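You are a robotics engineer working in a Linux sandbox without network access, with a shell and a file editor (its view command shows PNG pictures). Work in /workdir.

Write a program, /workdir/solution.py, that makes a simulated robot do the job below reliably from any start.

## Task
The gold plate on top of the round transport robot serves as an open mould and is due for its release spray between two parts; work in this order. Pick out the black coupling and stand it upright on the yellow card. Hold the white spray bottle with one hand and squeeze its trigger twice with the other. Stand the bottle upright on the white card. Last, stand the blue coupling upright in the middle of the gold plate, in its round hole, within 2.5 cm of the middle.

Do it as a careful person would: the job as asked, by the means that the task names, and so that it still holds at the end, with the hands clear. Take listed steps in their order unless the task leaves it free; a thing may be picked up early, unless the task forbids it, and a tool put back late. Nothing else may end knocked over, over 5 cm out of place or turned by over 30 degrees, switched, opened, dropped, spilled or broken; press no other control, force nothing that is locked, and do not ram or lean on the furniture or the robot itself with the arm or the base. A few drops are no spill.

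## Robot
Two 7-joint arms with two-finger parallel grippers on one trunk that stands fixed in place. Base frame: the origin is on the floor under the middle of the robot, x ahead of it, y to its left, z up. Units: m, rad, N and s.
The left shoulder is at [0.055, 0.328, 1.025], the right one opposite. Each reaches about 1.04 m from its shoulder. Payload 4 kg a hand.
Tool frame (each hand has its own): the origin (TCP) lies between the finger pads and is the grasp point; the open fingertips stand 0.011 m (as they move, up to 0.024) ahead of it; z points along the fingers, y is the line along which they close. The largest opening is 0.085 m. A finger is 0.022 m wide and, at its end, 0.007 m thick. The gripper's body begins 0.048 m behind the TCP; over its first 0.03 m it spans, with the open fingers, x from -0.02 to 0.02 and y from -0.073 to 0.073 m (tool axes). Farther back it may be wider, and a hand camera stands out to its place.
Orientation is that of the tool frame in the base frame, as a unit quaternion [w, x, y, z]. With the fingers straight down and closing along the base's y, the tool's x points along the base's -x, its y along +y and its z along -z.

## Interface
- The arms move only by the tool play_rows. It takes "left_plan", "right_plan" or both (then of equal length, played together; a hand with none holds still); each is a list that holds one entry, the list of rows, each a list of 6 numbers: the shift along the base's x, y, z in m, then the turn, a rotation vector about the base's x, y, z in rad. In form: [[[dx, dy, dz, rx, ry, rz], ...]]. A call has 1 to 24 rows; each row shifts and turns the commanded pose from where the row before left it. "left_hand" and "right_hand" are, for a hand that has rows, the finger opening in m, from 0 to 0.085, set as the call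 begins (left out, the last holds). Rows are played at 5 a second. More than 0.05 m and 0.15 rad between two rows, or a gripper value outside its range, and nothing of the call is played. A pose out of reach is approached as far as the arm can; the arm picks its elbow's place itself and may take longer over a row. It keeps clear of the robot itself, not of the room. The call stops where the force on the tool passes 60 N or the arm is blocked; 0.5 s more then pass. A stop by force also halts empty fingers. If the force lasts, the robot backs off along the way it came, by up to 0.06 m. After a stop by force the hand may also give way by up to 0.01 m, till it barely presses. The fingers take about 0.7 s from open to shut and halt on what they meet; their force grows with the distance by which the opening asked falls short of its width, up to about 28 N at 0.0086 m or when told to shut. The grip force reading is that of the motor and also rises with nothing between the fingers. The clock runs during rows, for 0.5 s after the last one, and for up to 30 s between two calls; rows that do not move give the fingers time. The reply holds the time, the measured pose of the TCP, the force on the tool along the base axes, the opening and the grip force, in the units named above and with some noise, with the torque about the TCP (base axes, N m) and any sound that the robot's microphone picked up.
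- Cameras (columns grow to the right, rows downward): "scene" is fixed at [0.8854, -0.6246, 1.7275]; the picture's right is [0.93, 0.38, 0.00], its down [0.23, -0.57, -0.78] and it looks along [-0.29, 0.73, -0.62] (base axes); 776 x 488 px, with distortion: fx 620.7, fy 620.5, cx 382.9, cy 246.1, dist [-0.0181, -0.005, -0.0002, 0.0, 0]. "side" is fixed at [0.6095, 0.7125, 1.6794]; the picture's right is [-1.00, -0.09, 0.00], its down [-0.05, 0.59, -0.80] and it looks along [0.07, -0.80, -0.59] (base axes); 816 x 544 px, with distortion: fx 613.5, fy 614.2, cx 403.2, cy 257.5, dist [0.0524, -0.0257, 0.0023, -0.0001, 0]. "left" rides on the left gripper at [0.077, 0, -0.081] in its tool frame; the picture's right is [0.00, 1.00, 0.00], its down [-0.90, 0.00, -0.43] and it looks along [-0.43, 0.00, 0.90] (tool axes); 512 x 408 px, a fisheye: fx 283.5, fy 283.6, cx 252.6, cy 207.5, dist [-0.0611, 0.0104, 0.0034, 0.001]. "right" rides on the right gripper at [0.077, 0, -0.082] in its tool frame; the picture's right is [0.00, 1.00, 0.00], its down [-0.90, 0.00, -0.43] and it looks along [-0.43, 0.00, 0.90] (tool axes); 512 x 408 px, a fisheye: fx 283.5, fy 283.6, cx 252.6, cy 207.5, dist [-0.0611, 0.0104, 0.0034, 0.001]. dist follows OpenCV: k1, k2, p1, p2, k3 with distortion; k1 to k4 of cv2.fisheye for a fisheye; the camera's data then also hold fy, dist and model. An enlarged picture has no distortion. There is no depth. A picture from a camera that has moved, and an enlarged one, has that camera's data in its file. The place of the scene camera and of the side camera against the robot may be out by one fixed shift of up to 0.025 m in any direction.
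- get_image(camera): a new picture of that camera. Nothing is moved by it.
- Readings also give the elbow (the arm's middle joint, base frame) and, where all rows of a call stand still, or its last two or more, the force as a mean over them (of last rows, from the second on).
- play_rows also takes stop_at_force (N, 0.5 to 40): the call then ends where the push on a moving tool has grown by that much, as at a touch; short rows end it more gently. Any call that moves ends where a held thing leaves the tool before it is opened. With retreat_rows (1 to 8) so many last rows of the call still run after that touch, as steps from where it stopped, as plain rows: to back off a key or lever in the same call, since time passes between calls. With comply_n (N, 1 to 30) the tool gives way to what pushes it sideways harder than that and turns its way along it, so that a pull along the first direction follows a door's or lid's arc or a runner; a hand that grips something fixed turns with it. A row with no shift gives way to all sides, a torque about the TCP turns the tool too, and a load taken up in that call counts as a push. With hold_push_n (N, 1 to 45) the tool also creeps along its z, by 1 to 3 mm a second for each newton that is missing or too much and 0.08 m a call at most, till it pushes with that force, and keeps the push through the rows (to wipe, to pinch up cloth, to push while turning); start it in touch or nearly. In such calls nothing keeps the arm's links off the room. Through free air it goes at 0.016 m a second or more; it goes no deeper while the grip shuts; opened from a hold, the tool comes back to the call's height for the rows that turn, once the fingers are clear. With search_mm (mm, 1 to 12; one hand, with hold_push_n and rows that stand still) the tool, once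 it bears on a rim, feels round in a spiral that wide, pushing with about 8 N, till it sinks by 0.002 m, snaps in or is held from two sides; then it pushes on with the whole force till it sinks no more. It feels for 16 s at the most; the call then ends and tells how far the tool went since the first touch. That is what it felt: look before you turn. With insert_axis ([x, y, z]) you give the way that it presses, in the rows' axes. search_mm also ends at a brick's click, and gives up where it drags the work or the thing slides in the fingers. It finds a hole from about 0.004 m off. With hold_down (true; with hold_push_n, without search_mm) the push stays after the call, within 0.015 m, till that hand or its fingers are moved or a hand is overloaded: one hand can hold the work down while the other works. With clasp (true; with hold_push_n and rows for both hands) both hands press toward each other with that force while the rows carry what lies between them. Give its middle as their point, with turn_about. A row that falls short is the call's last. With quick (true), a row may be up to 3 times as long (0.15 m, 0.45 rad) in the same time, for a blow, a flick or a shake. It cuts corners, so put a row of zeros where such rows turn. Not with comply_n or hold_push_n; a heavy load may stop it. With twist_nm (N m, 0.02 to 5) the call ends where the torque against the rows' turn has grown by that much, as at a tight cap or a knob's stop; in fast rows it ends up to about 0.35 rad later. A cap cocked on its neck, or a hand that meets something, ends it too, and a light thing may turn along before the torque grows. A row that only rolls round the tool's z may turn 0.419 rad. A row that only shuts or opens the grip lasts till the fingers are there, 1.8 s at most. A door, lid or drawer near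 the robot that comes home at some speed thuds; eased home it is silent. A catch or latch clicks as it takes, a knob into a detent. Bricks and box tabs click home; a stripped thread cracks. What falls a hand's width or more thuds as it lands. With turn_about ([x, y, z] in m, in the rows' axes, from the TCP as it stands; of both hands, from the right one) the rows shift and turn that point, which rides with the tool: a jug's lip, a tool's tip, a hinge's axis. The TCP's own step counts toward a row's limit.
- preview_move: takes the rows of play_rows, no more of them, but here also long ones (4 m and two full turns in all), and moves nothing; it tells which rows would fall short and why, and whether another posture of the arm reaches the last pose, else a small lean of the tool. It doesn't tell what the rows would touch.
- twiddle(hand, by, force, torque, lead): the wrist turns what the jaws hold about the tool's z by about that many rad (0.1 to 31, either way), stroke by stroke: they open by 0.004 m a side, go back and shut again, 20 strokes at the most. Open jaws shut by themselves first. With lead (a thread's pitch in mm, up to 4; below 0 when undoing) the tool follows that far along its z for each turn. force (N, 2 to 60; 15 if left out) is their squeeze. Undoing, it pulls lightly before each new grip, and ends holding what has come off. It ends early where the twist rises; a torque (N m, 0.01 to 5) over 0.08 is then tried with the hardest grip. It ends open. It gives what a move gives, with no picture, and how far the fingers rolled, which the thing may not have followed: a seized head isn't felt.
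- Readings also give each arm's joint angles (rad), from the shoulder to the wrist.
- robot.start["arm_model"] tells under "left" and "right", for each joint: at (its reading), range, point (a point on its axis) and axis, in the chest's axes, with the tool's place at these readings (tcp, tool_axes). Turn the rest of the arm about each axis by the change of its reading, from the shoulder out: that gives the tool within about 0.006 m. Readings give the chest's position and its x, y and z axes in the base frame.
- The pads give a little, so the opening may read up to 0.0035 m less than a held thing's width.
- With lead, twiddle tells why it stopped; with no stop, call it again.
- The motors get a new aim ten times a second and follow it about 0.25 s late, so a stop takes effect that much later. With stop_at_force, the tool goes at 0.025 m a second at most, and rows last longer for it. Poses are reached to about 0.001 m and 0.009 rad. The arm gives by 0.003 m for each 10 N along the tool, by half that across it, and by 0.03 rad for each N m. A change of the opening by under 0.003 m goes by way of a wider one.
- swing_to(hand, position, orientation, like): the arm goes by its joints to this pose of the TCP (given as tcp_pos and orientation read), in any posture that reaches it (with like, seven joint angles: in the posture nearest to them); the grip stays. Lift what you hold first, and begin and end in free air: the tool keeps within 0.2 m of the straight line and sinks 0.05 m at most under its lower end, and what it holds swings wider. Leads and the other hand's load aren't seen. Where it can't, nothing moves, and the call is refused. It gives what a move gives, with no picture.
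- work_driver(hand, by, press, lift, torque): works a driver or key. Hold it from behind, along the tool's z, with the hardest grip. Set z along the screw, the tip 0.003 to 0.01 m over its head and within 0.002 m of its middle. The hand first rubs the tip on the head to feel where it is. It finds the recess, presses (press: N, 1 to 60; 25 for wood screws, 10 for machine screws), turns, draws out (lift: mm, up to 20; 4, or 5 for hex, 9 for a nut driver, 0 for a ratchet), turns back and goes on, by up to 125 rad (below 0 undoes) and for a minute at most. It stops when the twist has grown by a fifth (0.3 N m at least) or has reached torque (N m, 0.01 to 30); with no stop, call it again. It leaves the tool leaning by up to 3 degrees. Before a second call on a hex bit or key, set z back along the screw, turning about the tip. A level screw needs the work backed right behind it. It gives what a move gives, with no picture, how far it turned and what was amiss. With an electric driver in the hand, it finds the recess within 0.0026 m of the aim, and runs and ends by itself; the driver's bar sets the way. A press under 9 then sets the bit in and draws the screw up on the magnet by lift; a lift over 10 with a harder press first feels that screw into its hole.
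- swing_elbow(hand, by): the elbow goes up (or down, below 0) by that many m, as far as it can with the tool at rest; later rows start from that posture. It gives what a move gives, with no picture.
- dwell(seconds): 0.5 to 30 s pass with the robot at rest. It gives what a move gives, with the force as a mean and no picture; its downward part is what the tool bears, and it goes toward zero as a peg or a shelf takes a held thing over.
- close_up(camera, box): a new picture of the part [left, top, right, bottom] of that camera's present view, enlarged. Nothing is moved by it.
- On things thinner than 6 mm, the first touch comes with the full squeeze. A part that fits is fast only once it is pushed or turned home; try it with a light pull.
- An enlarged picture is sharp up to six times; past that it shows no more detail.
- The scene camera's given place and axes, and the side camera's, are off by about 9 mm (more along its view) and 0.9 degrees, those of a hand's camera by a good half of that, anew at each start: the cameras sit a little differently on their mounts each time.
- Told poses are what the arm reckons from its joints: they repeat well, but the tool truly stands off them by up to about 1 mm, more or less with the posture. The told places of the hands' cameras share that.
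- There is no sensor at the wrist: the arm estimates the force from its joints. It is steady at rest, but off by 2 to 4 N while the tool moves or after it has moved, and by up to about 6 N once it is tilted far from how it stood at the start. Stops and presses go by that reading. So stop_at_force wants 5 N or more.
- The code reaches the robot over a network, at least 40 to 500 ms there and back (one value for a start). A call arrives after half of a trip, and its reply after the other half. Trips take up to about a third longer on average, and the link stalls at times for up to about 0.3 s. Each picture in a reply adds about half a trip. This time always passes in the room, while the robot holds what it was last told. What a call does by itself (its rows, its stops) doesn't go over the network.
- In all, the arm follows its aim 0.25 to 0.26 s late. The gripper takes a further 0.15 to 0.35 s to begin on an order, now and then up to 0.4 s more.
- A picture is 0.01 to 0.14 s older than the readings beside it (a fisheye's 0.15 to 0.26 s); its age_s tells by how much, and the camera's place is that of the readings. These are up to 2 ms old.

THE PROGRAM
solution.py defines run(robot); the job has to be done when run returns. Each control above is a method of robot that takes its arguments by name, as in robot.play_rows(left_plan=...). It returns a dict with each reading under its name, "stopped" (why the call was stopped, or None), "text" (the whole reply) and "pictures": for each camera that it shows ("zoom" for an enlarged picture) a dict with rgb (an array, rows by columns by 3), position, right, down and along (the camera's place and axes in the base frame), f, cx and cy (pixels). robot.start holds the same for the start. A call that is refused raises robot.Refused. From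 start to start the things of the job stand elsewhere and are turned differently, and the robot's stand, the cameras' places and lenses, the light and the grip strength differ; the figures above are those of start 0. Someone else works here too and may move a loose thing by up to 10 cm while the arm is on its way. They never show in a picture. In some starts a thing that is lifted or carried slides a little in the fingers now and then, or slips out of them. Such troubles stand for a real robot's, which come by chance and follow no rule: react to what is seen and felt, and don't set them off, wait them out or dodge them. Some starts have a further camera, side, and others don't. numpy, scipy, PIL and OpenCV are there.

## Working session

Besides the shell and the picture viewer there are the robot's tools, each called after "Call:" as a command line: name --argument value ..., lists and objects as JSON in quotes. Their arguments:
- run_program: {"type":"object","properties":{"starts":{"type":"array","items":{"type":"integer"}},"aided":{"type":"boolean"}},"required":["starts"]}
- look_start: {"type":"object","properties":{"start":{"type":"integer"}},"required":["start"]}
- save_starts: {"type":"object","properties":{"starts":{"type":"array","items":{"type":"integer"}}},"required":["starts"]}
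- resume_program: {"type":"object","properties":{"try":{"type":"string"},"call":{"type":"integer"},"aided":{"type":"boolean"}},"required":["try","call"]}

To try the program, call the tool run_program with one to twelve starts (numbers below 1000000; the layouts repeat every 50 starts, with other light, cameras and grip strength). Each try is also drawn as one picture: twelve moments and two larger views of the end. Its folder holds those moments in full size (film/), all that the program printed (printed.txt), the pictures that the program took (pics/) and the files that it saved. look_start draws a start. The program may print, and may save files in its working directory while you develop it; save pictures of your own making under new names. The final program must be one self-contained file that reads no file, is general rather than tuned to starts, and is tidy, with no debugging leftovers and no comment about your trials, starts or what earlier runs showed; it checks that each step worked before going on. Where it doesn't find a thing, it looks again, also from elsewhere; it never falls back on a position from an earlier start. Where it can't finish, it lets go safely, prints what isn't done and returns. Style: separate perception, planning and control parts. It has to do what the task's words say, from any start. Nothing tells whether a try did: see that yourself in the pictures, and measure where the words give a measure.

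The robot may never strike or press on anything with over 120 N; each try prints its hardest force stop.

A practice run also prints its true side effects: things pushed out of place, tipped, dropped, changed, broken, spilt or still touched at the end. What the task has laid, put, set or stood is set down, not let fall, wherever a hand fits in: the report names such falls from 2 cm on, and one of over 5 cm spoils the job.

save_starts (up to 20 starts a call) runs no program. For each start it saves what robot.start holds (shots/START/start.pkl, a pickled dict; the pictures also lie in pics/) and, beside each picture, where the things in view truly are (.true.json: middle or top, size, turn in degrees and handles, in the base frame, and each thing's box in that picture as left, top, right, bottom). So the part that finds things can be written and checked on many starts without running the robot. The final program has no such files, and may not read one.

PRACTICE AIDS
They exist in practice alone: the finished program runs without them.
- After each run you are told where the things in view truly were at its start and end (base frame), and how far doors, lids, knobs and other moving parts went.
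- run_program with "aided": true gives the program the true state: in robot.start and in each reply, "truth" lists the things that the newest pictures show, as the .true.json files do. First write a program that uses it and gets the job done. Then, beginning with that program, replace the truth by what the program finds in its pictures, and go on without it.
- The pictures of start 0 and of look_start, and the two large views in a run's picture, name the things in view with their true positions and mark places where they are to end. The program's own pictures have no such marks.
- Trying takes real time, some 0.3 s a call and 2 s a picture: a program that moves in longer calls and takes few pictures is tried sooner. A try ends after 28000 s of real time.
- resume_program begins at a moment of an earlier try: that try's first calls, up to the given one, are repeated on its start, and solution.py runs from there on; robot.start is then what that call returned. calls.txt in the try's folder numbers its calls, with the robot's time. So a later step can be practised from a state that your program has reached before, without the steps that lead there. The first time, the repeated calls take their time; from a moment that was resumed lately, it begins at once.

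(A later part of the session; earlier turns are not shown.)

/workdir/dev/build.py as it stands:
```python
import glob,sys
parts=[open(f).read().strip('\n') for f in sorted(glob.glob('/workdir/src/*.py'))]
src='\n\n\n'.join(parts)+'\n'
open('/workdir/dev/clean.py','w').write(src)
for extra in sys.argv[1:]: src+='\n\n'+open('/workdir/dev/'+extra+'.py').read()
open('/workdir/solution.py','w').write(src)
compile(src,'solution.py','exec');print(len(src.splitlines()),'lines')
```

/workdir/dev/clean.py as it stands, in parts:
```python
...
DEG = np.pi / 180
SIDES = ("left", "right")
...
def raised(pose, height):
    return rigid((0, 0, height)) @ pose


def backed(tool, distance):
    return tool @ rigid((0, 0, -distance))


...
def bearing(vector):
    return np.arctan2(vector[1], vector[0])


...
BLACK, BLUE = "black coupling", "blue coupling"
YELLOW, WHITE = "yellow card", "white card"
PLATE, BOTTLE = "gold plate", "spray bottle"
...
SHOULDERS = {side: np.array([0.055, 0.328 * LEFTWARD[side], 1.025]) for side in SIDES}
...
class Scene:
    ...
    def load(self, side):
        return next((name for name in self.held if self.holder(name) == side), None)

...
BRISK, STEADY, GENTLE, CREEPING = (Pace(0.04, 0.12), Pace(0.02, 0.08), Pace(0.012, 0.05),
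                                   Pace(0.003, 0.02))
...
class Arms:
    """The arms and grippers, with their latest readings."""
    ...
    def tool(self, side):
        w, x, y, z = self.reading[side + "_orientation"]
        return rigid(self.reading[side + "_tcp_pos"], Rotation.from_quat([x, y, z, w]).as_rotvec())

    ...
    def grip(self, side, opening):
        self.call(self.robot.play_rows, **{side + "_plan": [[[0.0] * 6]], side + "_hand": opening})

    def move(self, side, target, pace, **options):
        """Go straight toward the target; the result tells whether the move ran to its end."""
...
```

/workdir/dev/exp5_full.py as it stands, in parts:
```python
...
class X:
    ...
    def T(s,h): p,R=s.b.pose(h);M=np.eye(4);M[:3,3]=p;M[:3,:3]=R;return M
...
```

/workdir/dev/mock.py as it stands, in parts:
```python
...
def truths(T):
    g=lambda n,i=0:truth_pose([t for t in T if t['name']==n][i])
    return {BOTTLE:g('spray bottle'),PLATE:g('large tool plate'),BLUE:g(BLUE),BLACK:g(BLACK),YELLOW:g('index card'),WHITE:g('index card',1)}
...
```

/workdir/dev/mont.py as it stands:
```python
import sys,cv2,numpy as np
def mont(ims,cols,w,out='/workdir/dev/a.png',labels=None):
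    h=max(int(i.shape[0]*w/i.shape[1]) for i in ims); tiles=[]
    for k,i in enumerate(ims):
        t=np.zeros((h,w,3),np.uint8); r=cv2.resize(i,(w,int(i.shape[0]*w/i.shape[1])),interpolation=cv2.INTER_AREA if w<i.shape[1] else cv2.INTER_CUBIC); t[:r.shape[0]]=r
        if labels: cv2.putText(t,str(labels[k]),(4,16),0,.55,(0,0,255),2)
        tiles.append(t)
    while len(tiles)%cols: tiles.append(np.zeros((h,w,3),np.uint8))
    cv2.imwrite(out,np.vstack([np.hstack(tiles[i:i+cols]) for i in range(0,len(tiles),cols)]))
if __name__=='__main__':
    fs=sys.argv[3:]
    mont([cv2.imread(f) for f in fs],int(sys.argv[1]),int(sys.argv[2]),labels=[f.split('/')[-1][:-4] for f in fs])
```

Call:
resume_program --try "015_start0" --call 52

```text
start 0: the program ran to its end; ended at 123 s after 15 calls; force stops 0; side effects: none; picture: runs/016_start0/film.png
truly, at the start (base frame, m): black coupling middle [0.764, 0.097, 1.075], turned 0.0 degrees; index card middle [0.48, 0.15, 1.041], turned -48.0 degrees; spray bottle middle [0.955, -0.002, 1.175], turned 68.0 degrees; spray bottle trigger middle [0.941, -0.036, 1.265], turned to -0.0 degrees (shut 0.0, open 20.0); index card middle [0.57, -0.173, 1.041], turned 174.0 degrees; blue coupling middle [0.567, 0.028, 1.067], turned -88.0 degrees; large tool plate middle [0.755, 0.1, 1.07], turned -20.0 degrees; load booking button middle [0.437, 0.326, 0.835], slid to -0.0 (shut 0.0, open 0.004); transport robot power switch middle [0.488, 0.377, 0.835], turned to 90.0 degrees (shut 0.0, open 90.0)
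truly, at the end (base frame, m): black coupling middle [0.481, 0.151, 1.07], turned 2.0 degrees; index card middle [0.48, 0.15, 1.041], turned -49.0 degrees; spray bottle middle [0.956, -0.002, 1.175], turned 68.0 degrees; spray bottle trigger middle [0.942, -0.036, 1.265], turned to -0.0 degrees (shut 0.0, open 20.0); index card middle [0.57, -0.173, 1.041], turned 174.0 degrees; blue coupling middle [0.567, 0.028, 1.067], turned -88.0 degrees; large tool plate middle [0.755, 0.1, 1.07], turned -20.0 degrees; transport robot stop button middle [1.104, -0.001, 0.975], slid to 0.0 (shut 0.0, open 0.008)
truly, parts that move: spray bottle trigger turns from 0 (shut) to 20 (open) degrees: -0 at the start, -0 to -0 on the way, -0 at the end; load booking button slides from 0 (shut) to 4 (open) mm: -0 at the start, -0 to -0 on the way, -0 at the end; transport robot power switch turns from 0 (shut) to 90 (open) degrees: 90 at the start, 90 to 90 on the way, 90 at the end; transport robot stop button slides from 0 (shut) to 8 (open) mm: 0 at the start, 0 to 0 on the way, 0 at the end
693] None
up 106.5 [ 9.5860e-01 -5.0000e-04  1.2295e+00] pitch-1.1 [-0.5, 1.5, -2.3] [0.44, 0.49, 0.22] 0.0308 [0.251, 0.993, 0.115, 0.639, -1.737, 0.461, 1.651] None
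up 107.4 [ 9.6020e-01 -8.0000e-04  1.2295e+00] pitch-1.5 [1.5, 1.4, -3.0] [0.37, 0.49, 0.0] 0.0308 [0.253, 0.998, 0.126, 0.623, -1.712, 0.461, 1.613] None
up 108.8 [ 9.6090e-01 -1.2000e-03  1.2296e+00] pitch-1.6 [0.9, 2.2, 2.3] [0.5, 0.63, -0.02] 0.0308 [0.253, 1.002, 0.129, 0.611, -1.689, 0.461, 1.587] stopped in row 1 (left hand): the arm was blocked; the commanded pose is now the measured one
time: 108.8
left_tcp_pos: [0.9609, -0.0012, 1.2296]
left_orientation: [0.223, 0.682, -0.222, 0.661]
left_force: [0.9, 2.2, 2.3]
left_ft_torque: [0.5, 0.63, -0.02]
left_finger_gap: 0.0308
left_gripper_force: 27.9
left_joint angles: [0.253, 1.002, 0.129, 0.611, -1.689, 0.461, 1.587]
left_elbow: [0.4049, 0.246, 1.2513]
right_tcp_pos: [0.3497, -0.3398, 1.4297]
right_orientation: [-0.138, 0.847, 0.266, 0.439]
right_force: [2.7, -1.7, -0.8]
right_ft_torque: [0.16, 0.09, 0.37]
right_finger_gap: 0.0431
right_gripper_force: 0.0
right_joint angles: [-0.131, -0.291, 0.503, 1.218, -0.763, 1.731, 0.942]
right_elbow: [-0.0581, -0.321, 1.4288]
left joints allow a turn about the tool's z of: [1.396, -4.538]
chest position: [0.0002, -0.0, 1.0247]
chest axes: [[1.0, 0.0, -0.0001], [0.0, 1.0, 0.0], [0.0001, 0.0, 1.0]]
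stops so far: 1
stopped in row 1 (left hand): the arm was blocked; the commanded pose is 
wait 111.5 [ 9.6090e-01 -1.1000e-03  1.2296e+00] pitch-1.6 [0.6, 2.4, 2.4] [0.48, 0.5, -0.01] 0.0308 [0.253, 1.002, 0.129, 0.611, -1.689, 0.461, 1.587] None
back 112.5 [9.5580e-01 1.1000e-03 1.2292e+00] pitch-0.2 [2.7, 1.6, 1.6] [0.4, 0.1, 0.04] 0.0308 [0.239, 0.981, 0.068, 0.681, -1.806, 0.45, 1.768] None
backed 115.8 [0.9148 0.0308 1.2283] pitch0.0 [1.4, -0.2, 3.2] [0.59, 0.47, 0.21] 0.0431 [0.188, 0.838, 0.016, 0.983, -2.035, 0.525, 2.084] None
aside 120.6 [0.9846 0.1005 1.2292] pitch-0.1 [2.1, 2.4, 1.7] [0.33, 0.28, -0.13] 0.0431 [0.096, 1.04, 0.122, 0.557, -1.702, 0.609, 1.604] None
up empty 121.5 [0.9849 0.1    1.2376] pitch-0.1 [0.7, 2.3, 2.0] [0.27, 0.31, -0.05] 0.0431 [0.098, 1.04, 0.138, 0.529, -1.676, 0.609, 1.557] None
up empty 122.3 [0.9845 0.1005 1.2459] pitch-0.1 [2.8, 2.2, 0.9] [0.35, 0.16, -0.22] 0.0431 [0.099, 1.038, 0.152, 0.504, -1.651, 0.613, 1.511] None
up empty 123.2 [0.9845 0.1005 1.2532] pitch0.0 [3.4, 1.2, 3.3] [0.32, 0.53, -0.15] 0.0431 [0.101, 1.04, 0.166, 0.478, -1.628, 0.616, 1.466] None
```

```bash
cd /workdir/dev && cat > st1.py <<'EOF'
from mock import *
rows=[]
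for k in range(40):
    TR=truths(json.load(open(f'/workdir/shots/{k}/pics/000_scene.true.json'))['things'])
    b=TR[BOTTLE];d={h:np.linalg.norm((b[:3,3]-SHOULDERS[h])[:2]) for h in SIDES}
    w=TR[WHITE];u=TR[BLUE]
    rows.append((min(d.values()),k,b[:2,3].round(2),round(bearing(b[:3,0])/DEG),round(d['left'],2),round(d['right'],2),'white',w[:2,3].round(2),round(bearing(w[:3,0])/DEG),'plate',TR[PLATE][:2,3].round(2),'blue',u[:2,3].round(2)))
for r in sorted(rows,key=lambda r:-r[0]): print(*r[1:])
EOF
python3 st1.py
```

```text
0 [0.96 0.  ] -112 0.96 0.96 white [ 0.57 -0.17] 174 plate [0.76 0.1 ] blue [0.57 0.03]
14 [ 0.92 -0.06] 107 0.95 0.9 white [ 0.54 -0.2 ] 142 plate [0.59 0.05] blue [0.48 0.23]
32 [ 0.9  -0.15] 12 0.97 0.87 white [ 0.47 -0.07] -47 plate [0.67 0.18] blue [0.49 0.25]
3 [ 0.89 -0.08] -62 0.93 0.87 white [ 0.56 -0.19] 51 plate [0.79 0.13] blue [0.55 0.15]
12 [ 0.87 -0.05] 7 0.9 0.86 white [ 0.53 -0.14] 114 plate [0.73 0.14] blue [0.57 0.24]
24 [ 0.89 -0.12] -122 0.95 0.86 white [ 0.62 -0.18] 82 plate [0.76 0.01] blue [0.73 0.27]
9 [ 0.87 -0.19] -38 0.97 0.83 white [ 0.49 -0.23] 0 plate [ 0.62 -0.01] blue [0.48 0.21]
26 [ 0.87 -0.21] 57 0.98 0.83 white [ 0.68 -0.19] 130 plate [0.73 0.05] blue [0.8  0.26]
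21 [ 0.84 -0.15] 75 0.92 0.81 white [ 0.46 -0.21] 173 plate [0.62 0.  ] blue [0.49 0.21]
13 [ 0.82 -0.12] 75 0.88 0.79 white [ 0.55 -0.24] -93 plate [0.72 0.06] blue [0.59 0.21]
5 [ 0.82 -0.2 ] 128 0.93 0.78 white [ 0.61 -0.08] -43 plate [0.72 0.07] blue [0.74 0.29]
16 [ 0.82 -0.19] 130 0.92 0.77 white [0.48 0.06] 140 plate [0.79 0.12] blue [0.58 0.12]
39 [ 0.8  -0.18] 1 0.9 0.76 white [ 0.62 -0.11] 137 plate [0.76 0.1 ] blue [0.64 0.24]
38 [ 0.8  -0.19] -7 0.9 0.75 white [ 0.6  -0.07] 48 plate [0.8  0.14] blue [0.7  0.32]
20 [ 0.79 -0.29] -152 0.96 0.74 white [ 0.51 -0.01] -54 plate [0.67 0.1 ] blue [0.6  0.28]
10 [ 0.76 -0.15] 164 0.85 0.73 white [ 0.45 -0.15] -45 plate [0.61 0.02] blue [0.71 0.29]
18 [ 0.78 -0.3 ] -24 0.96 0.72 white [ 0.49 -0.09] -1 plate [0.71 0.07] blue [0.72 0.28]
23 [ 0.75 -0.16] 43 0.85 0.72 white [ 0.58 -0.11] 164 plate [0.72 0.06] blue [0.62 0.3 ]
22 [ 0.76 -0.25] 106 0.91 0.71 white [ 0.6 -0.2] -141 plate [0.76 0.01] blue [0.67 0.22]
17 [ 0.76 -0.25] 136 0.91 0.71 white [0.55 0.02] -103 plate [0.74 0.15] blue [0.68 0.34]
25 [ 0.75 -0.27] -153 0.91 0.7 white [ 0.52 -0.16] -45 plate [0.67 0.01] blue [0.8  0.23]
28 [ 0.74 -0.22] -118 0.88 0.7 white [ 0.63 -0.08] -19 plate [0.8  0.21] blue [0.69 0.39]
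30 [ 0.74 -0.22] -112 0.87 0.69 white [0.5  0.01] -30 plate [0.79 0.05] blue [0.73 0.36]
33 [ 0.72 -0.18] -79 0.84 0.68 white [ 0.48 -0.12] -45 plate [0.64 0.05] blue [0.7  0.32]
2 [ 0.72 -0.17] 90 0.83 0.68 white [ 0.57 -0.11] 39 plate [0.77 0.07] blue [0.7  0.25]
34 [ 0.73 -0.24] -18 0.88 0.68 white [ 0.51 -0.06] 31 plate [0.77 0.  ] blue [0.7  0.26]
36 [ 0.72 -0.18] -140 0.84 0.68 white [ 0.51 -0.06] -71 plate [0.71 0.06] blue [0.68 0.32]
6 [ 0.71 -0.19] -173 0.84 0.67 white [ 0.57 -0.12] 174 plate [0.79 0.13] blue [0.67 0.27]
11 [ 0.72 -0.31] 155 0.93 0.67 white [ 0.5  -0.17] -84 plate [ 0.65 -0.01] blue [0.52 0.13]
15 [ 0.72 -0.3 ] -24 0.92 0.67 white [ 0.54 -0.11] -76 plate [ 0.73 -0.  ] blue [0.82 0.19]
29 [ 0.66 -0.06] -64 0.72 0.67 white [ 0.5  -0.06] -43 plate [0.72 0.21] blue [0.54 0.18]
7 [ 0.69 -0.16] 73 0.8 0.66 white [0.57 0.01] -32 plate [0.81 0.22] blue [0.74 0.4 ]
37 [ 0.69 -0.19] 23 0.82 0.65 white [ 0.48 -0.02] -17 plate [0.66 0.07] blue [0.7  0.32]
31 [ 0.7  -0.24] 116 0.86 0.65 white [ 0.49 -0.12] -45 plate [0.65 0.06] blue [0.6  0.26]
4 [ 0.69 -0.26] -92 0.87 0.64 white [ 0.55 -0.16] -74 plate [0.77 0.18] blue [0.65 0.34]
1 [ 0.65 -0.14] -57 0.76 0.63 white [ 0.52 -0.08] -96 plate [0.75 0.02] blue [0.66 0.33]
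27 [ 0.67 -0.2 ] 41 0.81 0.63 white [ 0.52 -0.08] 89 plate [0.65 0.13] blue [0.72 0.3 ]
8 [ 0.67 -0.23] -87 0.83 0.62 white [ 0.57 -0.11] -93 plate [0.7  0.07] blue [0.65 0.29]
35 [ 0.67 -0.25] -41 0.84 0.62 white [ 0.5 -0.1] 158 plate [0.76 0.01] blue [0.69 0.22]
19 [ 0.62 -0.16] 27 0.75 0.59 white [ 0.47 -0.05] -71 plate [0.72 0.13] blue [0.82 0.27]
```

```bash
cd /workdir && ls runs/015_start0/film runs/015_start0/pics | grep -v json | tr '\n' ' '; for s in 1 2; do echo == $s; grep -v "^      " runs/015_start$s/log.txt | cut -c1-190 | awk '/trigger/{n++} n>=1' | grep -v "trigger" | head -n 48; done
```

```text
runs/015_start0/film: 00_0s.png 01_25s.png 02_41s.png 03_60s.png 04_72s.png 05_87s.png 06_100s.png 07_113s.png 08_126s.png 09_155s.png 10_173s.png 11_183s.png  runs/015_start0/pics: 000_left.png 000_right.png 000_scene.png 000_side.png 008_zoom.png 009_zoom.png 010_zoom.png 011_zoom.png 018_zoom.png 019_zoom.png 020_zoom.png 033_zoom.png 034_zoom.png 035_zoom.png 048_zoom.png 049_zoom.png 050_zoom.png 051_zoom.png 058_zoom.png 059_zoom.png 060_zoom.png 070_zoom.png 076_zoom.png 082_zoom.png 083_zoom.png 084_zoom.png 097_zoom.png 098_zoom.png 099_zoom.png 100_zoom.png 105_zoom.png 106_zoom.png 112_zoom.png 114_zoom.png 120_zoom.png 121_zoom.png 128_zoom.png 129_zoom.png == 1
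[ 114.9]   at left [0.353 0.07  1.273] gap0.0851 f0.0 F[-0.2, 0.6, -1.5] q[ 0.3 -0.   0.5  2.1 -1.4  1.6  1.5] stop:None
[ 117.7]   at left [0.356 0.02  1.269] gap0.0851 f0.2 F[-1.1, 0.3, -0.7] q[ 0.4  0.   0.4  2.1 -1.5  1.5  1.5] stop:None
[ 141.8]   at left [0.356 0.02  1.269] gap0.0851 f0.1 F[-0.3, -0.2, -1.1] q[ 0.3  0.1  0.4  1.9 -1.5  1.6  1.6] stop:None
[ 163.5] route left [[0.35, 0.34, 1.43]] 0.0s
[ 166.6]   at left [0.35  0.34  1.431] gap0.0851 f0.1 F[-0.6, -1.1, -0.3] q[-0.1 -0.3  0.5  1.2 -0.8  1.7  0.9] stop:None
[ 166.6] hub left [0.35  0.34  1.431] gap0.0851 f0.1 F[-0.6, -1.1, -0.3] q[-0.1 -0.3  0.5  1.2 -0.8  1.7  0.9] stop:None
[ 169.6]   at right [0.346 0.015 1.265] gap0.0304 f22.3 F[-0.9, -1.8, -9.4] q[-0.1 -0.  -0.2  2.  -1.5  1.3  1.8] stop:None
[ 169.6] route right [[0.52, -0.08, 1.26]] 0.1s
[ 175.2]   at right [ 0.519 -0.08   1.261] gap0.0304 f23.2 F[-1.4, -2.2, -6.0] q[-0.9 -0.6 -1.2  2.  -2.6  0.   1.9] stop:None
[ 176.5] look#19 pics[42, 43, 44] 1.5s missing[]
[ 176.5] route right [[0.53, -0.08, 1.26]] 0.1s
[ 181.4]   at right [ 0.525 -0.082  1.26 ] gap0.0304 f22.5 F[-2.8, -2.1, -5.4] q[-1.  -0.7 -1.2  2.  -2.6  0.   1.9] stop:None
[ 182.6] lower 25.2 [ 0.524 -0.081  1.259] gap0.0304 f23.1 F[-2.5, -1.9, -5.2] q[-1.  -0.7 -1.2  2.  -2.6  0.   1.9] stop:None
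[ 183.6] !! SETBACK in set_down the spray bottle came to bear too high
[ 183.6] hub left [0.35 0.34 1.43] gap0.0851 f0.1 F[-1.2, -0.1, -0.9] q[-0.1 -0.3  0.5  1.2 -0.8  1.7  0.9] stop:None
[ 184.9] look#20 pics[45] 0.5s missing['white card']
[ 184.9] route left [[0.45, 0.08, 1.38]] 0.0s
[ 188.9]   at left [0.449 0.081 1.379] gap0.0851 f0.1 F[-0.9, 0.3, 0.0] q[-0.9 -0.3 -1.1  1.2 -0.1  1.2 -0.2] stop:None
[ 190.2] look#21 pics[46] 0.3s missing['white card']
[ 190.2] route left [[0.35, 0.34, 1.43]] 0.0s
[ 193.9]   at left [0.35 0.34 1.43] gap0.0851 f0.0 F[-0.8, -1.0, 0.8] q[-0.1 -0.3  0.5  1.2 -0.7  1.7  0.9] stop:None
[ 193.9] hub left [0.35 0.34 1.43] gap0.0851 f0.0 F[-0.8, -1.0, 0.8] q[-0.1 -0.3  0.5  1.2 -0.7  1.7  0.9] stop:None
[ 193.9] route left [[0.58, 0.28, 1.36]] 0.0s
[ 196.5]   at left [0.579 0.28  1.361] gap0.0851 f0.0 F[-2.0, -0.7, 0.0] q[-0.1  0.4  0.6  0.8 -1.2  1.9  1.2] stop:None
[ 197.8] look#22 pics[47] 0.3s missing['white card']
[ 197.8] route left [[0.35, 0.34, 1.43]] 0.0s
[ 201.3]   at left [0.35 0.34 1.43] gap0.0851 f0.1 F[-0.9, -0.7, -0.5] q[-0.  -0.3  0.5  1.2 -0.7  1.7  0.9] stop:None
[ 201.3] hub left [0.35 0.34 1.43] gap0.0851 f0.1 F[-0.9, -0.7, -0.5] q[-0.  -0.3  0.5  1.2 -0.7  1.7  0.9] stop:None
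[ 201.3] !! SETBACK in locate the white card can't be found
[ 201.3] hub left [0.35 0.34 1.43] gap0.0851 f0.1 F[-0.9, -0.7, -0.5] q[-0.  -0.3  0.5  1.2 -0.7  1.7  0.9] stop:None
[ 202.6] look#23 pics[48] 0.4s missing['white card']
[ 202.6] route left [[0.45, 0.08, 1.38]] 0.0s
[ 206.5]   at left [0.451 0.08  1.381] gap0.0851 f0.1 F[-0.8, 0.2, -0.2] q[-0.8 -0.2 -1.2  1.2 -0.   1.2 -0.3] stop:None
[ 207.8] look#24 pics[49] 0.3s missing['white card']
[ 207.8] route left [[0.35, 0.34, 1.43]] 0.0s
[ 211.6]   at left [0.349 0.34  1.43 ] gap0.0851 f0.0 F[0.0, -1.2, -0.3] q[-0.  -0.3  0.5  1.2 -0.7  1.7  0.9] stop:None
[ 211.6] hub left [0.349 0.34  1.43 ] gap0.0851 f0.0 F[0.0, -1.2, -0.3] q[-0.  -0.3  0.5  1.2 -0.7  1.7  0.9] stop:None
[ 211.6] route left [[0.58, 0.28, 1.36]] 0.0s
[ 214.9]   at left [0.58  0.281 1.361] gap0.0851 f0.2 F[-1.3, -0.1, -1.3] q[-0.1  0.4  0.6  0.8 -1.2  1.9  1.2] stop:None
[ 216.2] look#25 pics[50] 0.4s missing['white card']
[ 216.2] route left [[0.35, 0.34, 1.43]] 0.0s
[ 219.7]   at left [0.35  0.341 1.43 ] gap0.0851 f0.1 F[-1.1, 0.0, 0.9] q[-0.  -0.3  0.6  1.2 -0.7  1.7  0.9] stop:None
[ 219.7] hub left [0.35  0.341 1.43 ] gap0.0851 f0.1 F[-1.1, 0.0, 0.9] q[-0.  -0.3  0.6  1.2 -0.7  1.7  0.9] stop:None
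[ 219.7] !! SETBACK in locate the white card can't be found
[ 219.7] route right [[0.53, 0.03, 1.26]] 0.0s
[ 224.3]   at right [0.527 0.034 1.257] gap0.0304 f22.6 F[-1.4, -2.4, -9.3] q[-2.3 -0.5 -2.   1.7 -1.9  1.7  1.9] stop:None
[ 225.6] look#26 pics[51, 52, 53] 2.2s missing[]
[ 225.6] route right [[0.53, 0.03, 1.26]] 0.1s
== 2
[ 137.8]   at right [ 0.392 -0.051  1.274] gap0.0853 f0.1 F[2.4, 1.8, 2.3] q[ 0.1  0.3  0.2  1.8 -1.4  1.8  1.5] stop:None
[ 140.6]   at right [ 0.383 -0.002  1.272] gap0.0853 f0.1 F[2.7, 3.9, 1.6] q[ 0.2  0.2  0.1  1.8 -1.5  1.7  1.5] stop:None
[ 164.0]   at right [0.383 0.    1.272] gap0.0853 f0.1 F[2.6, 3.8, 2.4] q[ 0.2  0.3  0.1  1.8 -1.5  1.7  1.6] stop:None
[ 189.6] route right [[0.35, -0.34, 1.43]] 0.0s
[ 193.0]   at right [ 0.349 -0.34   1.43 ] gap0.0853 f0.0 F[0.0, 2.4, 1.9] q[-0.3 -0.3  0.4  1.2 -0.9  1.8  1. ] stop:None
[ 193.0] hub right [ 0.349 -0.34   1.43 ] gap0.0853 f0.0 F[0.0, 2.4, 1.9] q[-0.3 -0.3  0.4  1.2 -0.9  1.8  1. ] stop:None
[ 196.2]   at left [0.371 0.002 1.267] gap0.0307 f30.1 F[4.3, 4.2, -12.3] q[ 1.7 -0.4  1.3  2.2  1.6 -0.9 -1.1] stop:None
[ 196.2] route left [[0.57, -0.1, 1.26]] 0.0s
[ 199.9]   at left [ 0.57  -0.103  1.256] gap0.0307 f29.9 F[2.2, 4.5, -10.4] q[ 2.9 -0.4  2.2  1.9  0.6 -0.5 -0.3] stop:None
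[ 201.3] look#20 pics[44, 45, 46] 1.2s missing['white card']
[ 201.3] !! SETBACK in set_down the white card is no longer where it was
[ 201.3] hub right [ 0.35 -0.34  1.43] gap0.0853 f0.1 F[0.7, 2.7, 0.5] q[-0.3 -0.3  0.4  1.2 -0.9  1.8  1. ] stop:None
[ 205.5] look#21 pics[47] 0.4s missing['white card']
[ 205.5] route right [[0.45, -0.08, 1.38]] 0.0s
[ 209.3]   at right [ 0.449 -0.08   1.379] gap0.0853 f0.0 F[-0.9, 2.8, 0.9] q[-1.  -0.4 -1.   1.2 -0.4  1.3 -0.1] stop:None
[ 210.9] look#22 pics[48] 0.4s missing['white card']
[ 210.9] route right [[0.35, -0.34, 1.43]] 0.0s
[ 214.5]   at right [ 0.351 -0.339  1.43 ] gap0.0853 f0.0 F[-0.7, 2.8, 1.1] q[-0.3 -0.3  0.4  1.2 -0.8  1.8  1. ] stop:None
[ 214.5] hub right [ 0.351 -0.339  1.43 ] gap0.0853 f0.0 F[-0.7, 2.8, 1.1] q[-0.3 -0.3  0.4  1.2 -0.8  1.8  1. ] stop:None
[ 214.5] route right [[0.58, -0.28, 1.36]] 0.0s
[ 217.2]   at right [ 0.58 -0.28  1.36] gap0.0853 f0.1 F[0.9, 1.2, 2.5] q[-0.2  0.4  0.4  0.8 -1.1  1.8  1.2] stop:None
[ 218.5] look#23 pics[49] 0.3s missing['white card']
[ 218.5] route right [[0.35, -0.34, 1.43]] 0.0s
[ 221.9]   at right [ 0.35 -0.34  1.43] gap0.0853 f0.0 F[0.9, 2.7, 1.5] q[-0.3 -0.3  0.4  1.2 -0.8  1.8  1. ] stop:None
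[ 221.9] hub right [ 0.35 -0.34  1.43] gap0.0853 f0.0 F[0.9, 2.7, 1.5] q[-0.3 -0.3  0.4  1.2 -0.8  1.8  1. ] stop:None
[ 221.9] !! SETBACK in locate the white card can't be found
[ 221.9] hub right [ 0.35 -0.34  1.43] gap0.0853 f0.0 F[0.9, 2.7, 1.5] q[-0.3 -0.3  0.4  1.2 -0.8  1.8  1. ] stop:None
[ 223.2] look#24 pics[50] 0.4s missing['white card']
[ 223.2] route right [[0.45, -0.08, 1.38]] 0.0s
[ 227.1]   at right [ 0.45  -0.081  1.38 ] gap0.0853 f0.3 F[-0.1, 0.8, 1.8] q[-1.  -0.4 -1.1  1.2 -0.3  1.3 -0.1] stop:None
[ 228.5] look#25 pics[51] 0.3s missing['white card']
[ 228.5] route right [[0.35, -0.34, 1.43]] 0.0s
[ 232.1]   at right [ 0.35 -0.34  1.43] gap0.0853 f0.0 F[0.8, 2.0, -0.4] q[-0.2 -0.3  0.5  1.2 -0.8  1.7  1. ] stop:None
[ 232.1] hub right [ 0.35 -0.34  1.43] gap0.0853 f0.0 F[0.8, 2.0, -0.4] q[-0.2 -0.3  0.5  1.2 -0.8  1.7  1. ] stop:None
[ 232.1] route right [[0.58, -0.28, 1.36]] 0.0s
[ 234.8]   at right [ 0.579 -0.28   1.359] gap0.0853 f0.0 F[-0.2, 2.2, -0.6] q[-0.2  0.4  0.4  0.8 -1.1  1.8  1.2] stop:None
[ 236.1] look#26 pics[52] 0.3s missing['white card']
[ 236.1] route right [[0.35, -0.34, 1.43]] 0.0s
[ 239.5]   at right [ 0.351 -0.34   1.43 ] gap0.0853 f0.0 F[2.0, 0.9, 1.1] q[-0.2 -0.3  0.5  1.2 -0.8  1.7  1. ] stop:None
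[ 239.5] hub right [ 0.351 -0.34   1.43 ] gap0.0853 f0.0 F[2.0, 0.9, 1.1] q[-0.2 -0.3  0.5  1.2 -0.8  1.7  1. ] stop:None
[ 239.5] !! SETBACK in locate the white card can't be found
[ 239.5] route left [[0.62, -0.2, 1.26]] 0.0s
[ 243.5]   at left [ 0.615 -0.202  1.256] gap0.0307 f30.3 F[3.0, 4.3, -8.4] q[ 3.1 -0.9  1.6  1.6 -0.6 -0.6  1.4] stop:None
[ 244.9] look#27 pics[53, 54, 55] 1.4s missing[]
[ 244.9] !! preview short 0 1
[ 244.9] route left [[0.61, -0.2, 1.26], [0.61, -0.2, 1.26]] 0.0s
[ 249.5]   at left [ 0.616 -0.2    1.255] gap0.0307 f30.1 F[2.6, 5.2, -12.3] q[ 3.1 -0.9  1.6  1.6 -0.6 -0.6  1.4] stop:None
[ 251.9]   at left [ 0.616 -0.198  1.255] gap0.0307 f30.0 F[3.3, 6.4, -11.7] q[ 3.1 -0.9  1.6  1.6 -0.6 -0.7  1.4] stop:None
```

View /workdir/runs/015_start0/film.png

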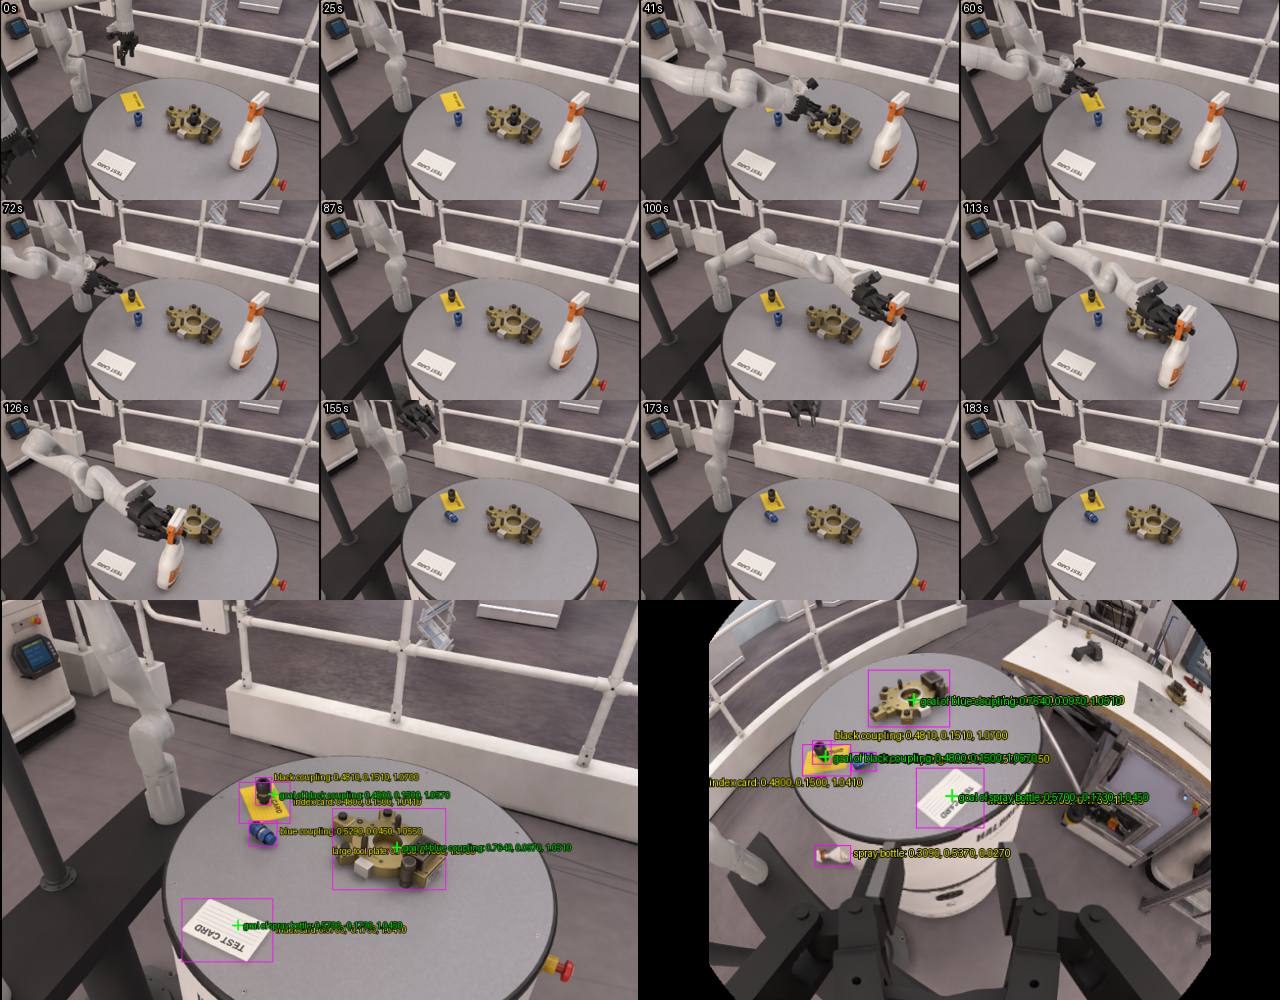

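```bash
cd /workdir && grep -n "12[0-9]\.[0-9] s" runs/015_start0/calls.txt; cat > dev/t_rel.py <<'EOF'
def run(robot):
    a=Arms(robot)
    def rep(tag):
        r=a.reading;T=a.tool('left');print(tag,r['time'],T[:3,3].round(4),'pitch%.1f'%(np.arcsin(T[2,2])/DEG),r['left_force'],r['left_finger_gap'],r['stopped'])
    def pics():
        robot.close_up(camera='left',box=[130,150,380,400]);r=robot.close_up(camera='scene',box=[330,120,530,320])
        print([(t['centre'],t['yaw'],t['tilt']) for t in r['truth'] if t['name']=='spray bottle'])
    rep('start');pics()
    a.grip('left',.043);rep('open');pics()
    for k in range(2):
        a.move('left',backed(a.tool('left'),.025),GENTLE);rep('back');pics()
EOF
python3 dev/build.py t_rel
```

```text
69:69 120.9 s preview_move
70:70 122.7 s play_rows
71:71 125.7 s play_rows
72:72 127.0 s play_rows
73:73 129.8 s play_rows
1651 lines
```

Call:
resume_program --try "015_start0" --call 71 --aided true

```text
start 0: the program ran to its end; ended at 131 s after 11 calls; force stops 0; side effects: none; picture: runs/017_start0/film.png
truly, at the start (base frame, m): black coupling middle [0.764, 0.097, 1.075], turned 0.0 degrees; index card middle [0.48, 0.15, 1.041], turned -48.0 degrees; spray bottle middle [0.955, -0.002, 1.175], turned 68.0 degrees; spray bottle trigger middle [0.941, -0.036, 1.265], turned to -0.0 degrees (shut 0.0, open 20.0); index card middle [0.57, -0.173, 1.041], turned 174.0 degrees; blue coupling middle [0.567, 0.028, 1.067], turned -88.0 degrees; large tool plate middle [0.755, 0.1, 1.07], turned -20.0 degrees; load booking button middle [0.437, 0.326, 0.835], slid to -0.0 (shut 0.0, open 0.004); transport robot power switch middle [0.488, 0.377, 0.835], turned to 90.0 degrees (shut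 0.0, open 90.0)
truly, at the end (base frame, m): black coupling middle [0.481, 0.151, 1.07], turned 2.0 degrees; index card middle [0.48, 0.15, 1.041], turned -49.0 degrees; spray bottle middle [0.766, -0.162, 1.175], turned 85.0 degrees; spray bottle trigger middle [0.763, -0.199, 1.265], turned to -0.0 degrees (shut 0.0, open 20.0); index card middle [0.57, -0.173, 1.041], turned 174.0 degrees; blue coupling middle [0.567, 0.028, 1.067], turned -88.0 degrees; large tool plate middle [0.755, 0.1, 1.07], turned -20.0 degrees
truly, parts that move: spray bottle trigger turns from 0 (shut) to 20 (open) degrees: -0 at the start, -0 to -0 on the way, -0 at the end; load booking button slides from 0 (shut) to 4 (open) mm: -0 at the start, -0 to -0 on the way, -0 at the end; transport robot power switch turns from 0 (shut) to 90 (open) degrees: 90 at the start, 90 to 90 on the way, 90 at the end; transport robot stop button slides from 0 (shut) to 8 (open) mm: 0 at the start, 0 to 0 on the way, 0 at the end
start 123.7 [ 0.7717 -0.1602  1.2302] pitch-7.0 [2.0, -0.3, 1.7] 0.0304 stopped in row 3 (left hand): the force on the tool changed by as much as was asked; the commanded pose now lies on the row's line, as far along as the tool got
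[([0.77, -0.162, 1.175], 85.0, 2)]
open 126.5 [ 0.7717 -0.1604  1.2301] pitch-7.0 [2.7, 0.2, 2.3] 0.0429 None
[([0.766, -0.162, 1.175], 85.0, 0)]
back 128.4 [ 0.7492 -0.1524  1.2339] pitch-6.9 [1.4, 2.3, 1.8] 0.0429 None
[([0.766, -0.162, 1.175], 85.0, 0)]
back 130.5 [ 0.7255 -0.1437  1.2362] pitch-7.1 [2.8, 0.0, 2.2] 0.0429 None
[([0.766, -0.162, 1.175], 85.0, 0)]
```

```bash
cd /workdir && cat > dev/t_rel.py <<'EOF'
def run(robot):
    a=Arms(robot)
    def rep(tag):
        r=robot.close_up(camera='scene',box=[330,120,530,320])
        b=[(t['centre'],t['yaw'],t['tilt']) for t in r['truth'] if t['name']=='spray bottle']
        r=a.reading;T=a.tool('left');print(tag,T[:3,3].round(3),r['left_force'],r['left_finger_gap'],r['stopped'],b)
    a.grip('left',.043);T0=a.tool('left');print(bearing(T0[:3,2])/DEG);rep('open')
    for up in (.009,.016):
        a.move('left',raised(T0,up),GENTLE);rep(f'up{up}')
        robot.close_up(camera='left',box=[130,150,380,400])
        for k in range(2):
            a.move('left',backed(a.tool('left'),.02),GENTLE);rep('back')
        robot.close_up(camera='left',box=[130,150,380,400])
        a.move('left',backed(T0,.04),GENTLE);a.move('left',T0,GENTLE)
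EOF
python3 dev/build.py t_rel
```

```text
1654 lines
```

Call:
resume_program --try "015_start0" --call 71 --aided true

```text
start 0: the program ran to its end; ended at 141 s after 22 calls; force stops 0; side effects: none; picture: runs/018_start0/film.png
truly, at the start (base frame, m): black coupling middle [0.764, 0.097, 1.075], turned 0.0 degrees; index card middle [0.48, 0.15, 1.041], turned -48.0 degrees; spray bottle middle [0.955, -0.002, 1.175], turned 68.0 degrees; spray bottle trigger middle [0.941, -0.036, 1.265], turned to -0.0 degrees (shut 0.0, open 20.0); index card middle [0.57, -0.173, 1.041], turned 174.0 degrees; blue coupling middle [0.567, 0.028, 1.067], turned -88.0 degrees; large tool plate middle [0.755, 0.1, 1.07], turned -20.0 degrees; load booking button middle [0.437, 0.326, 0.835], slid to -0.0 (shut 0.0, open 0.004); transport robot power switch middle [0.488, 0.377, 0.835], turned to 90.0 degrees (shut 0.0, open 90.0)
truly, at the end (base frame, m): black coupling middle [0.481, 0.151, 1.07], turned 2.0 degrees; index card middle [0.48, 0.15, 1.041], turned -49.0 degrees; spray bottle middle [0.766, -0.162, 1.175], turned 85.0 degrees; spray bottle trigger middle [0.763, -0.199, 1.265], turned to -0.0 degrees (shut 0.0, open 20.0); index card middle [0.57, -0.173, 1.041], turned 174.0 degrees; blue coupling middle [0.567, 0.028, 1.067], turned -88.0 degrees; large tool plate middle [0.755, 0.1, 1.07], turned -20.0 degrees; transport robot stop button middle [1.104, -0.001, 0.975], slid to 0.0 (shut 0.0, open 0.008)
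truly, parts that move: spray bottle trigger turns from 0 (shut) to 20 (open) degrees: -0 at the start, -0 to -0 on the way, -0 at the end; load booking button slides from 0 (shut) to 4 (open) mm: -0 at the start, -0 to -0 on the way, -0 at the end; transport robot power switch turns from 0 (shut) to 90 (open) degrees: 90 at the start, 90 to 90 on the way, 90 at the end; transport robot stop button slides from 0 (shut) to 8 (open) mm: 0 at the start, 0 to 0 on the way, 0 at the end
-18.83661321741242
open [ 0.772 -0.16   1.23 ] [2.9, 1.4, 3.0] 0.0429 None [([0.766, -0.162, 1.175], 85.0, 0)]
up0.009 [ 0.773 -0.159  1.24 ] [2.7, 1.7, 0.9] 0.0429 None [([0.766, -0.162, 1.175], 85.0, 0)]
back [ 0.754 -0.154  1.242] [4.9, 0.8, 0.6] 0.0429 None [([0.766, -0.162, 1.175], 85.0, 0)]
back [ 0.735 -0.148  1.244] [2.9, 0.2, 2.1] 0.0429 None [([0.766, -0.162, 1.175], 85.0, 0)]
up0.016 [ 0.771 -0.161  1.247] [4.3, 0.4, 1.2] 0.0429 None [([0.766, -0.162, 1.175], 85.0, 0)]
back [ 0.753 -0.154  1.249] [1.8, 0.4, 1.3] 0.0429 None [([0.766, -0.162, 1.175], 85.0, 0)]
back [ 0.734 -0.147  1.251] [2.9, 0.2, 1.6] 0.0429 None [([0.766, -0.162, 1.175], 85.0, 0)]
```

```bash
cd /workdir && python3 -c "
import cv2
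a=cv2.imread('runs/015_start0/film/08_126s.png');print(a.shape);h,w=a.shape[:2];cv2.imwrite('dev/b.png',a[int(h*.35):,int(w*.3):int(w*.72)])"; python3 dev/mont.py 3 520 runs/015_start0/pics/08[34]_zoom.png dev/b.png
```

```text
(400, 640, 3)
```

View /workdir/dev/a.png

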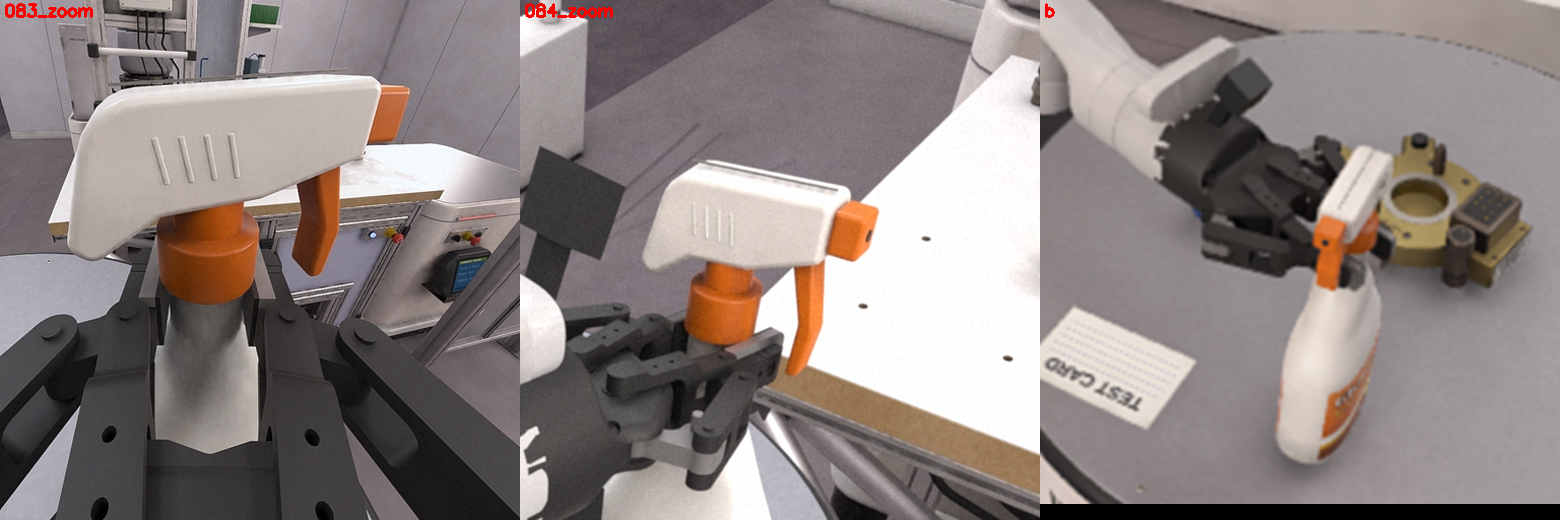

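```bash
cd /workdir && cat dev/looks.py; grep -A6 "look#19\|look#20" runs/015_start1/log.txt | grep "white\|look\|bottle";  grep -A6 "look#20\|look#21" runs/015_start2/log.txt | grep "white\|look\|bottle"; python3 - <<'EOF'
import glob,subprocess
a=sorted(glob.glob('/workdir/runs/015_start1/pics/*zoom.png'));b=sorted(glob.glob('/workdir/runs/015_start2/pics/*zoom.png'))
subprocess.run(['python3','dev/mont.py','3','500',a[41],a[44],a[45],b[43],b[46],b[47]])
EOF
```

```text
import pickle,glob,sys,types
exec(open('/workdir/dev/clean.py').read())
np.set_printoptions(precision=3,suppress=True,linewidth=200)
def load(run):
    d=glob.glob(f'/workdir/runs/{run}*')[0];return pickle.load(open(d+'/looks.pkl','rb')),sorted(glob.glob(d+'/pics/*_zoom.png'))
def rebuild(look,files):
    arms=Arms(types.SimpleNamespace(start=look['reading']));s=Scene(arms);s.top=look['top'];s.greys=dict(look['greys']);s.resting=dict(look['resting']);s.held=dict(look['held']);s.missing=set(look['missing'])
    views=[View(side,dict(p,rgb=cv2.imread(files[p['n']-1])[:,:,::-1].copy()),pose,a) for side,p,pose,a in look['views']]
    return s,views
def overlay(s,views,name,pose=None,crop=None):
    s.attend(views,name);out=[];sh=SHAPES[name];pose=s.poses()[name] if pose is None else pose
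    for v in views:
        im=v.picture['rgb'][:,:,::-1].copy();m=cv2.applyColorMap(((v.maps[sh.key]+1)*127).astype(np.uint8),cv2.COLORMAP_JET)
        c,w=v.paint(sh,pose);full=np.zeros(im.shape[:2],np.uint8);full[w]=c==sh.key
        cs=cv2.findContours(full,cv2.RETR_LIST,cv2.CHAIN_APPROX_NONE)[0];cv2.drawContours(m,cs,-1,(255,255,255),1)
        both=[im,m]
        if crop:
            ctr=apply(pose,BOTTLE_HEAD if name==BOTTLE else sh.centre);px=v.pixels(ctr);r=crop*v.picture['f']/v.distance(ctr)
            M=np.array([[150/r,0,150-px[0]*150/r],[0,150/r,150-px[1]*150/r]]);both=[cv2.warpAffine(b,M,(300,300),flags=cv2.INTER_CUBIC) for b in both]
        out.append(np.vstack(both))
    return np.hstack(out)
if __name__=='__main__':
    L,F=load(sys.argv[1]);name=[n for n in SHAPES if n.startswith(sys.argv[2])][0];rows=[]
    for k in sys.argv[3:]:
        s,views=rebuild(L[int(k)],F);s.update(views);rows.append(overlay(s,views,name,crop=.06 if name in COUPLINGS else .12))
        print(k,s.poses()[name][:3,3],judge(SHAPES[name],s.poses()[name],views)[1:],s.greys)
    w=max(r.shape[1] for r in rows);cv2.imwrite('/workdir/dev/a.png',np.vstack([np.pad(r,((0,0),(0,w-r.shape[1]),(0,0))) for r in rows]))
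[ 176.5] look#19 pics[42, 43, 44] 1.5s missing[]
      white card       [ 0.53  -0.082  1.04 ] a0.13 seen13 e+7,-4,+2
      spray bottle   H [ 0.512 -0.077  1.068] a0.74 seen120 e+2,+1,-2 ax2 lean4/6 trig-0.0
[ 184.9] look#20 pics[45] 0.5s missing['white card']
      white card       [ 0.53  -0.082  1.04 ] a-0.20 seen15 e+7,-4,+2
      spray bottle   H [ 0.523 -0.072  1.069] a0.59 seen14 e+3,-2,-1 ax4 lean3/3 trig-0.0
[ 201.3] look#20 pics[44, 45, 46] 1.2s missing['white card']
      white card       [ 0.572 -0.106  1.04 ] a-0.64 seen12 e+3,+2,+1
      spray bottle   H [ 0.569 -0.112  1.066] a0.57 seen95 e+2,-2,-2 ax2 lean2/3 trig-0.0
[ 205.5] look#21 pics[47] 0.4s missing['white card']
      white card       [ 0.572 -0.106  1.04 ] a-0.68 seen12 e+3,+2,+1
      spray bottle   H [ 0.569 -0.112  1.066] a-0.48 seen10 e+2,-2,-2 ax2 lean2/3 trig-0.0
```

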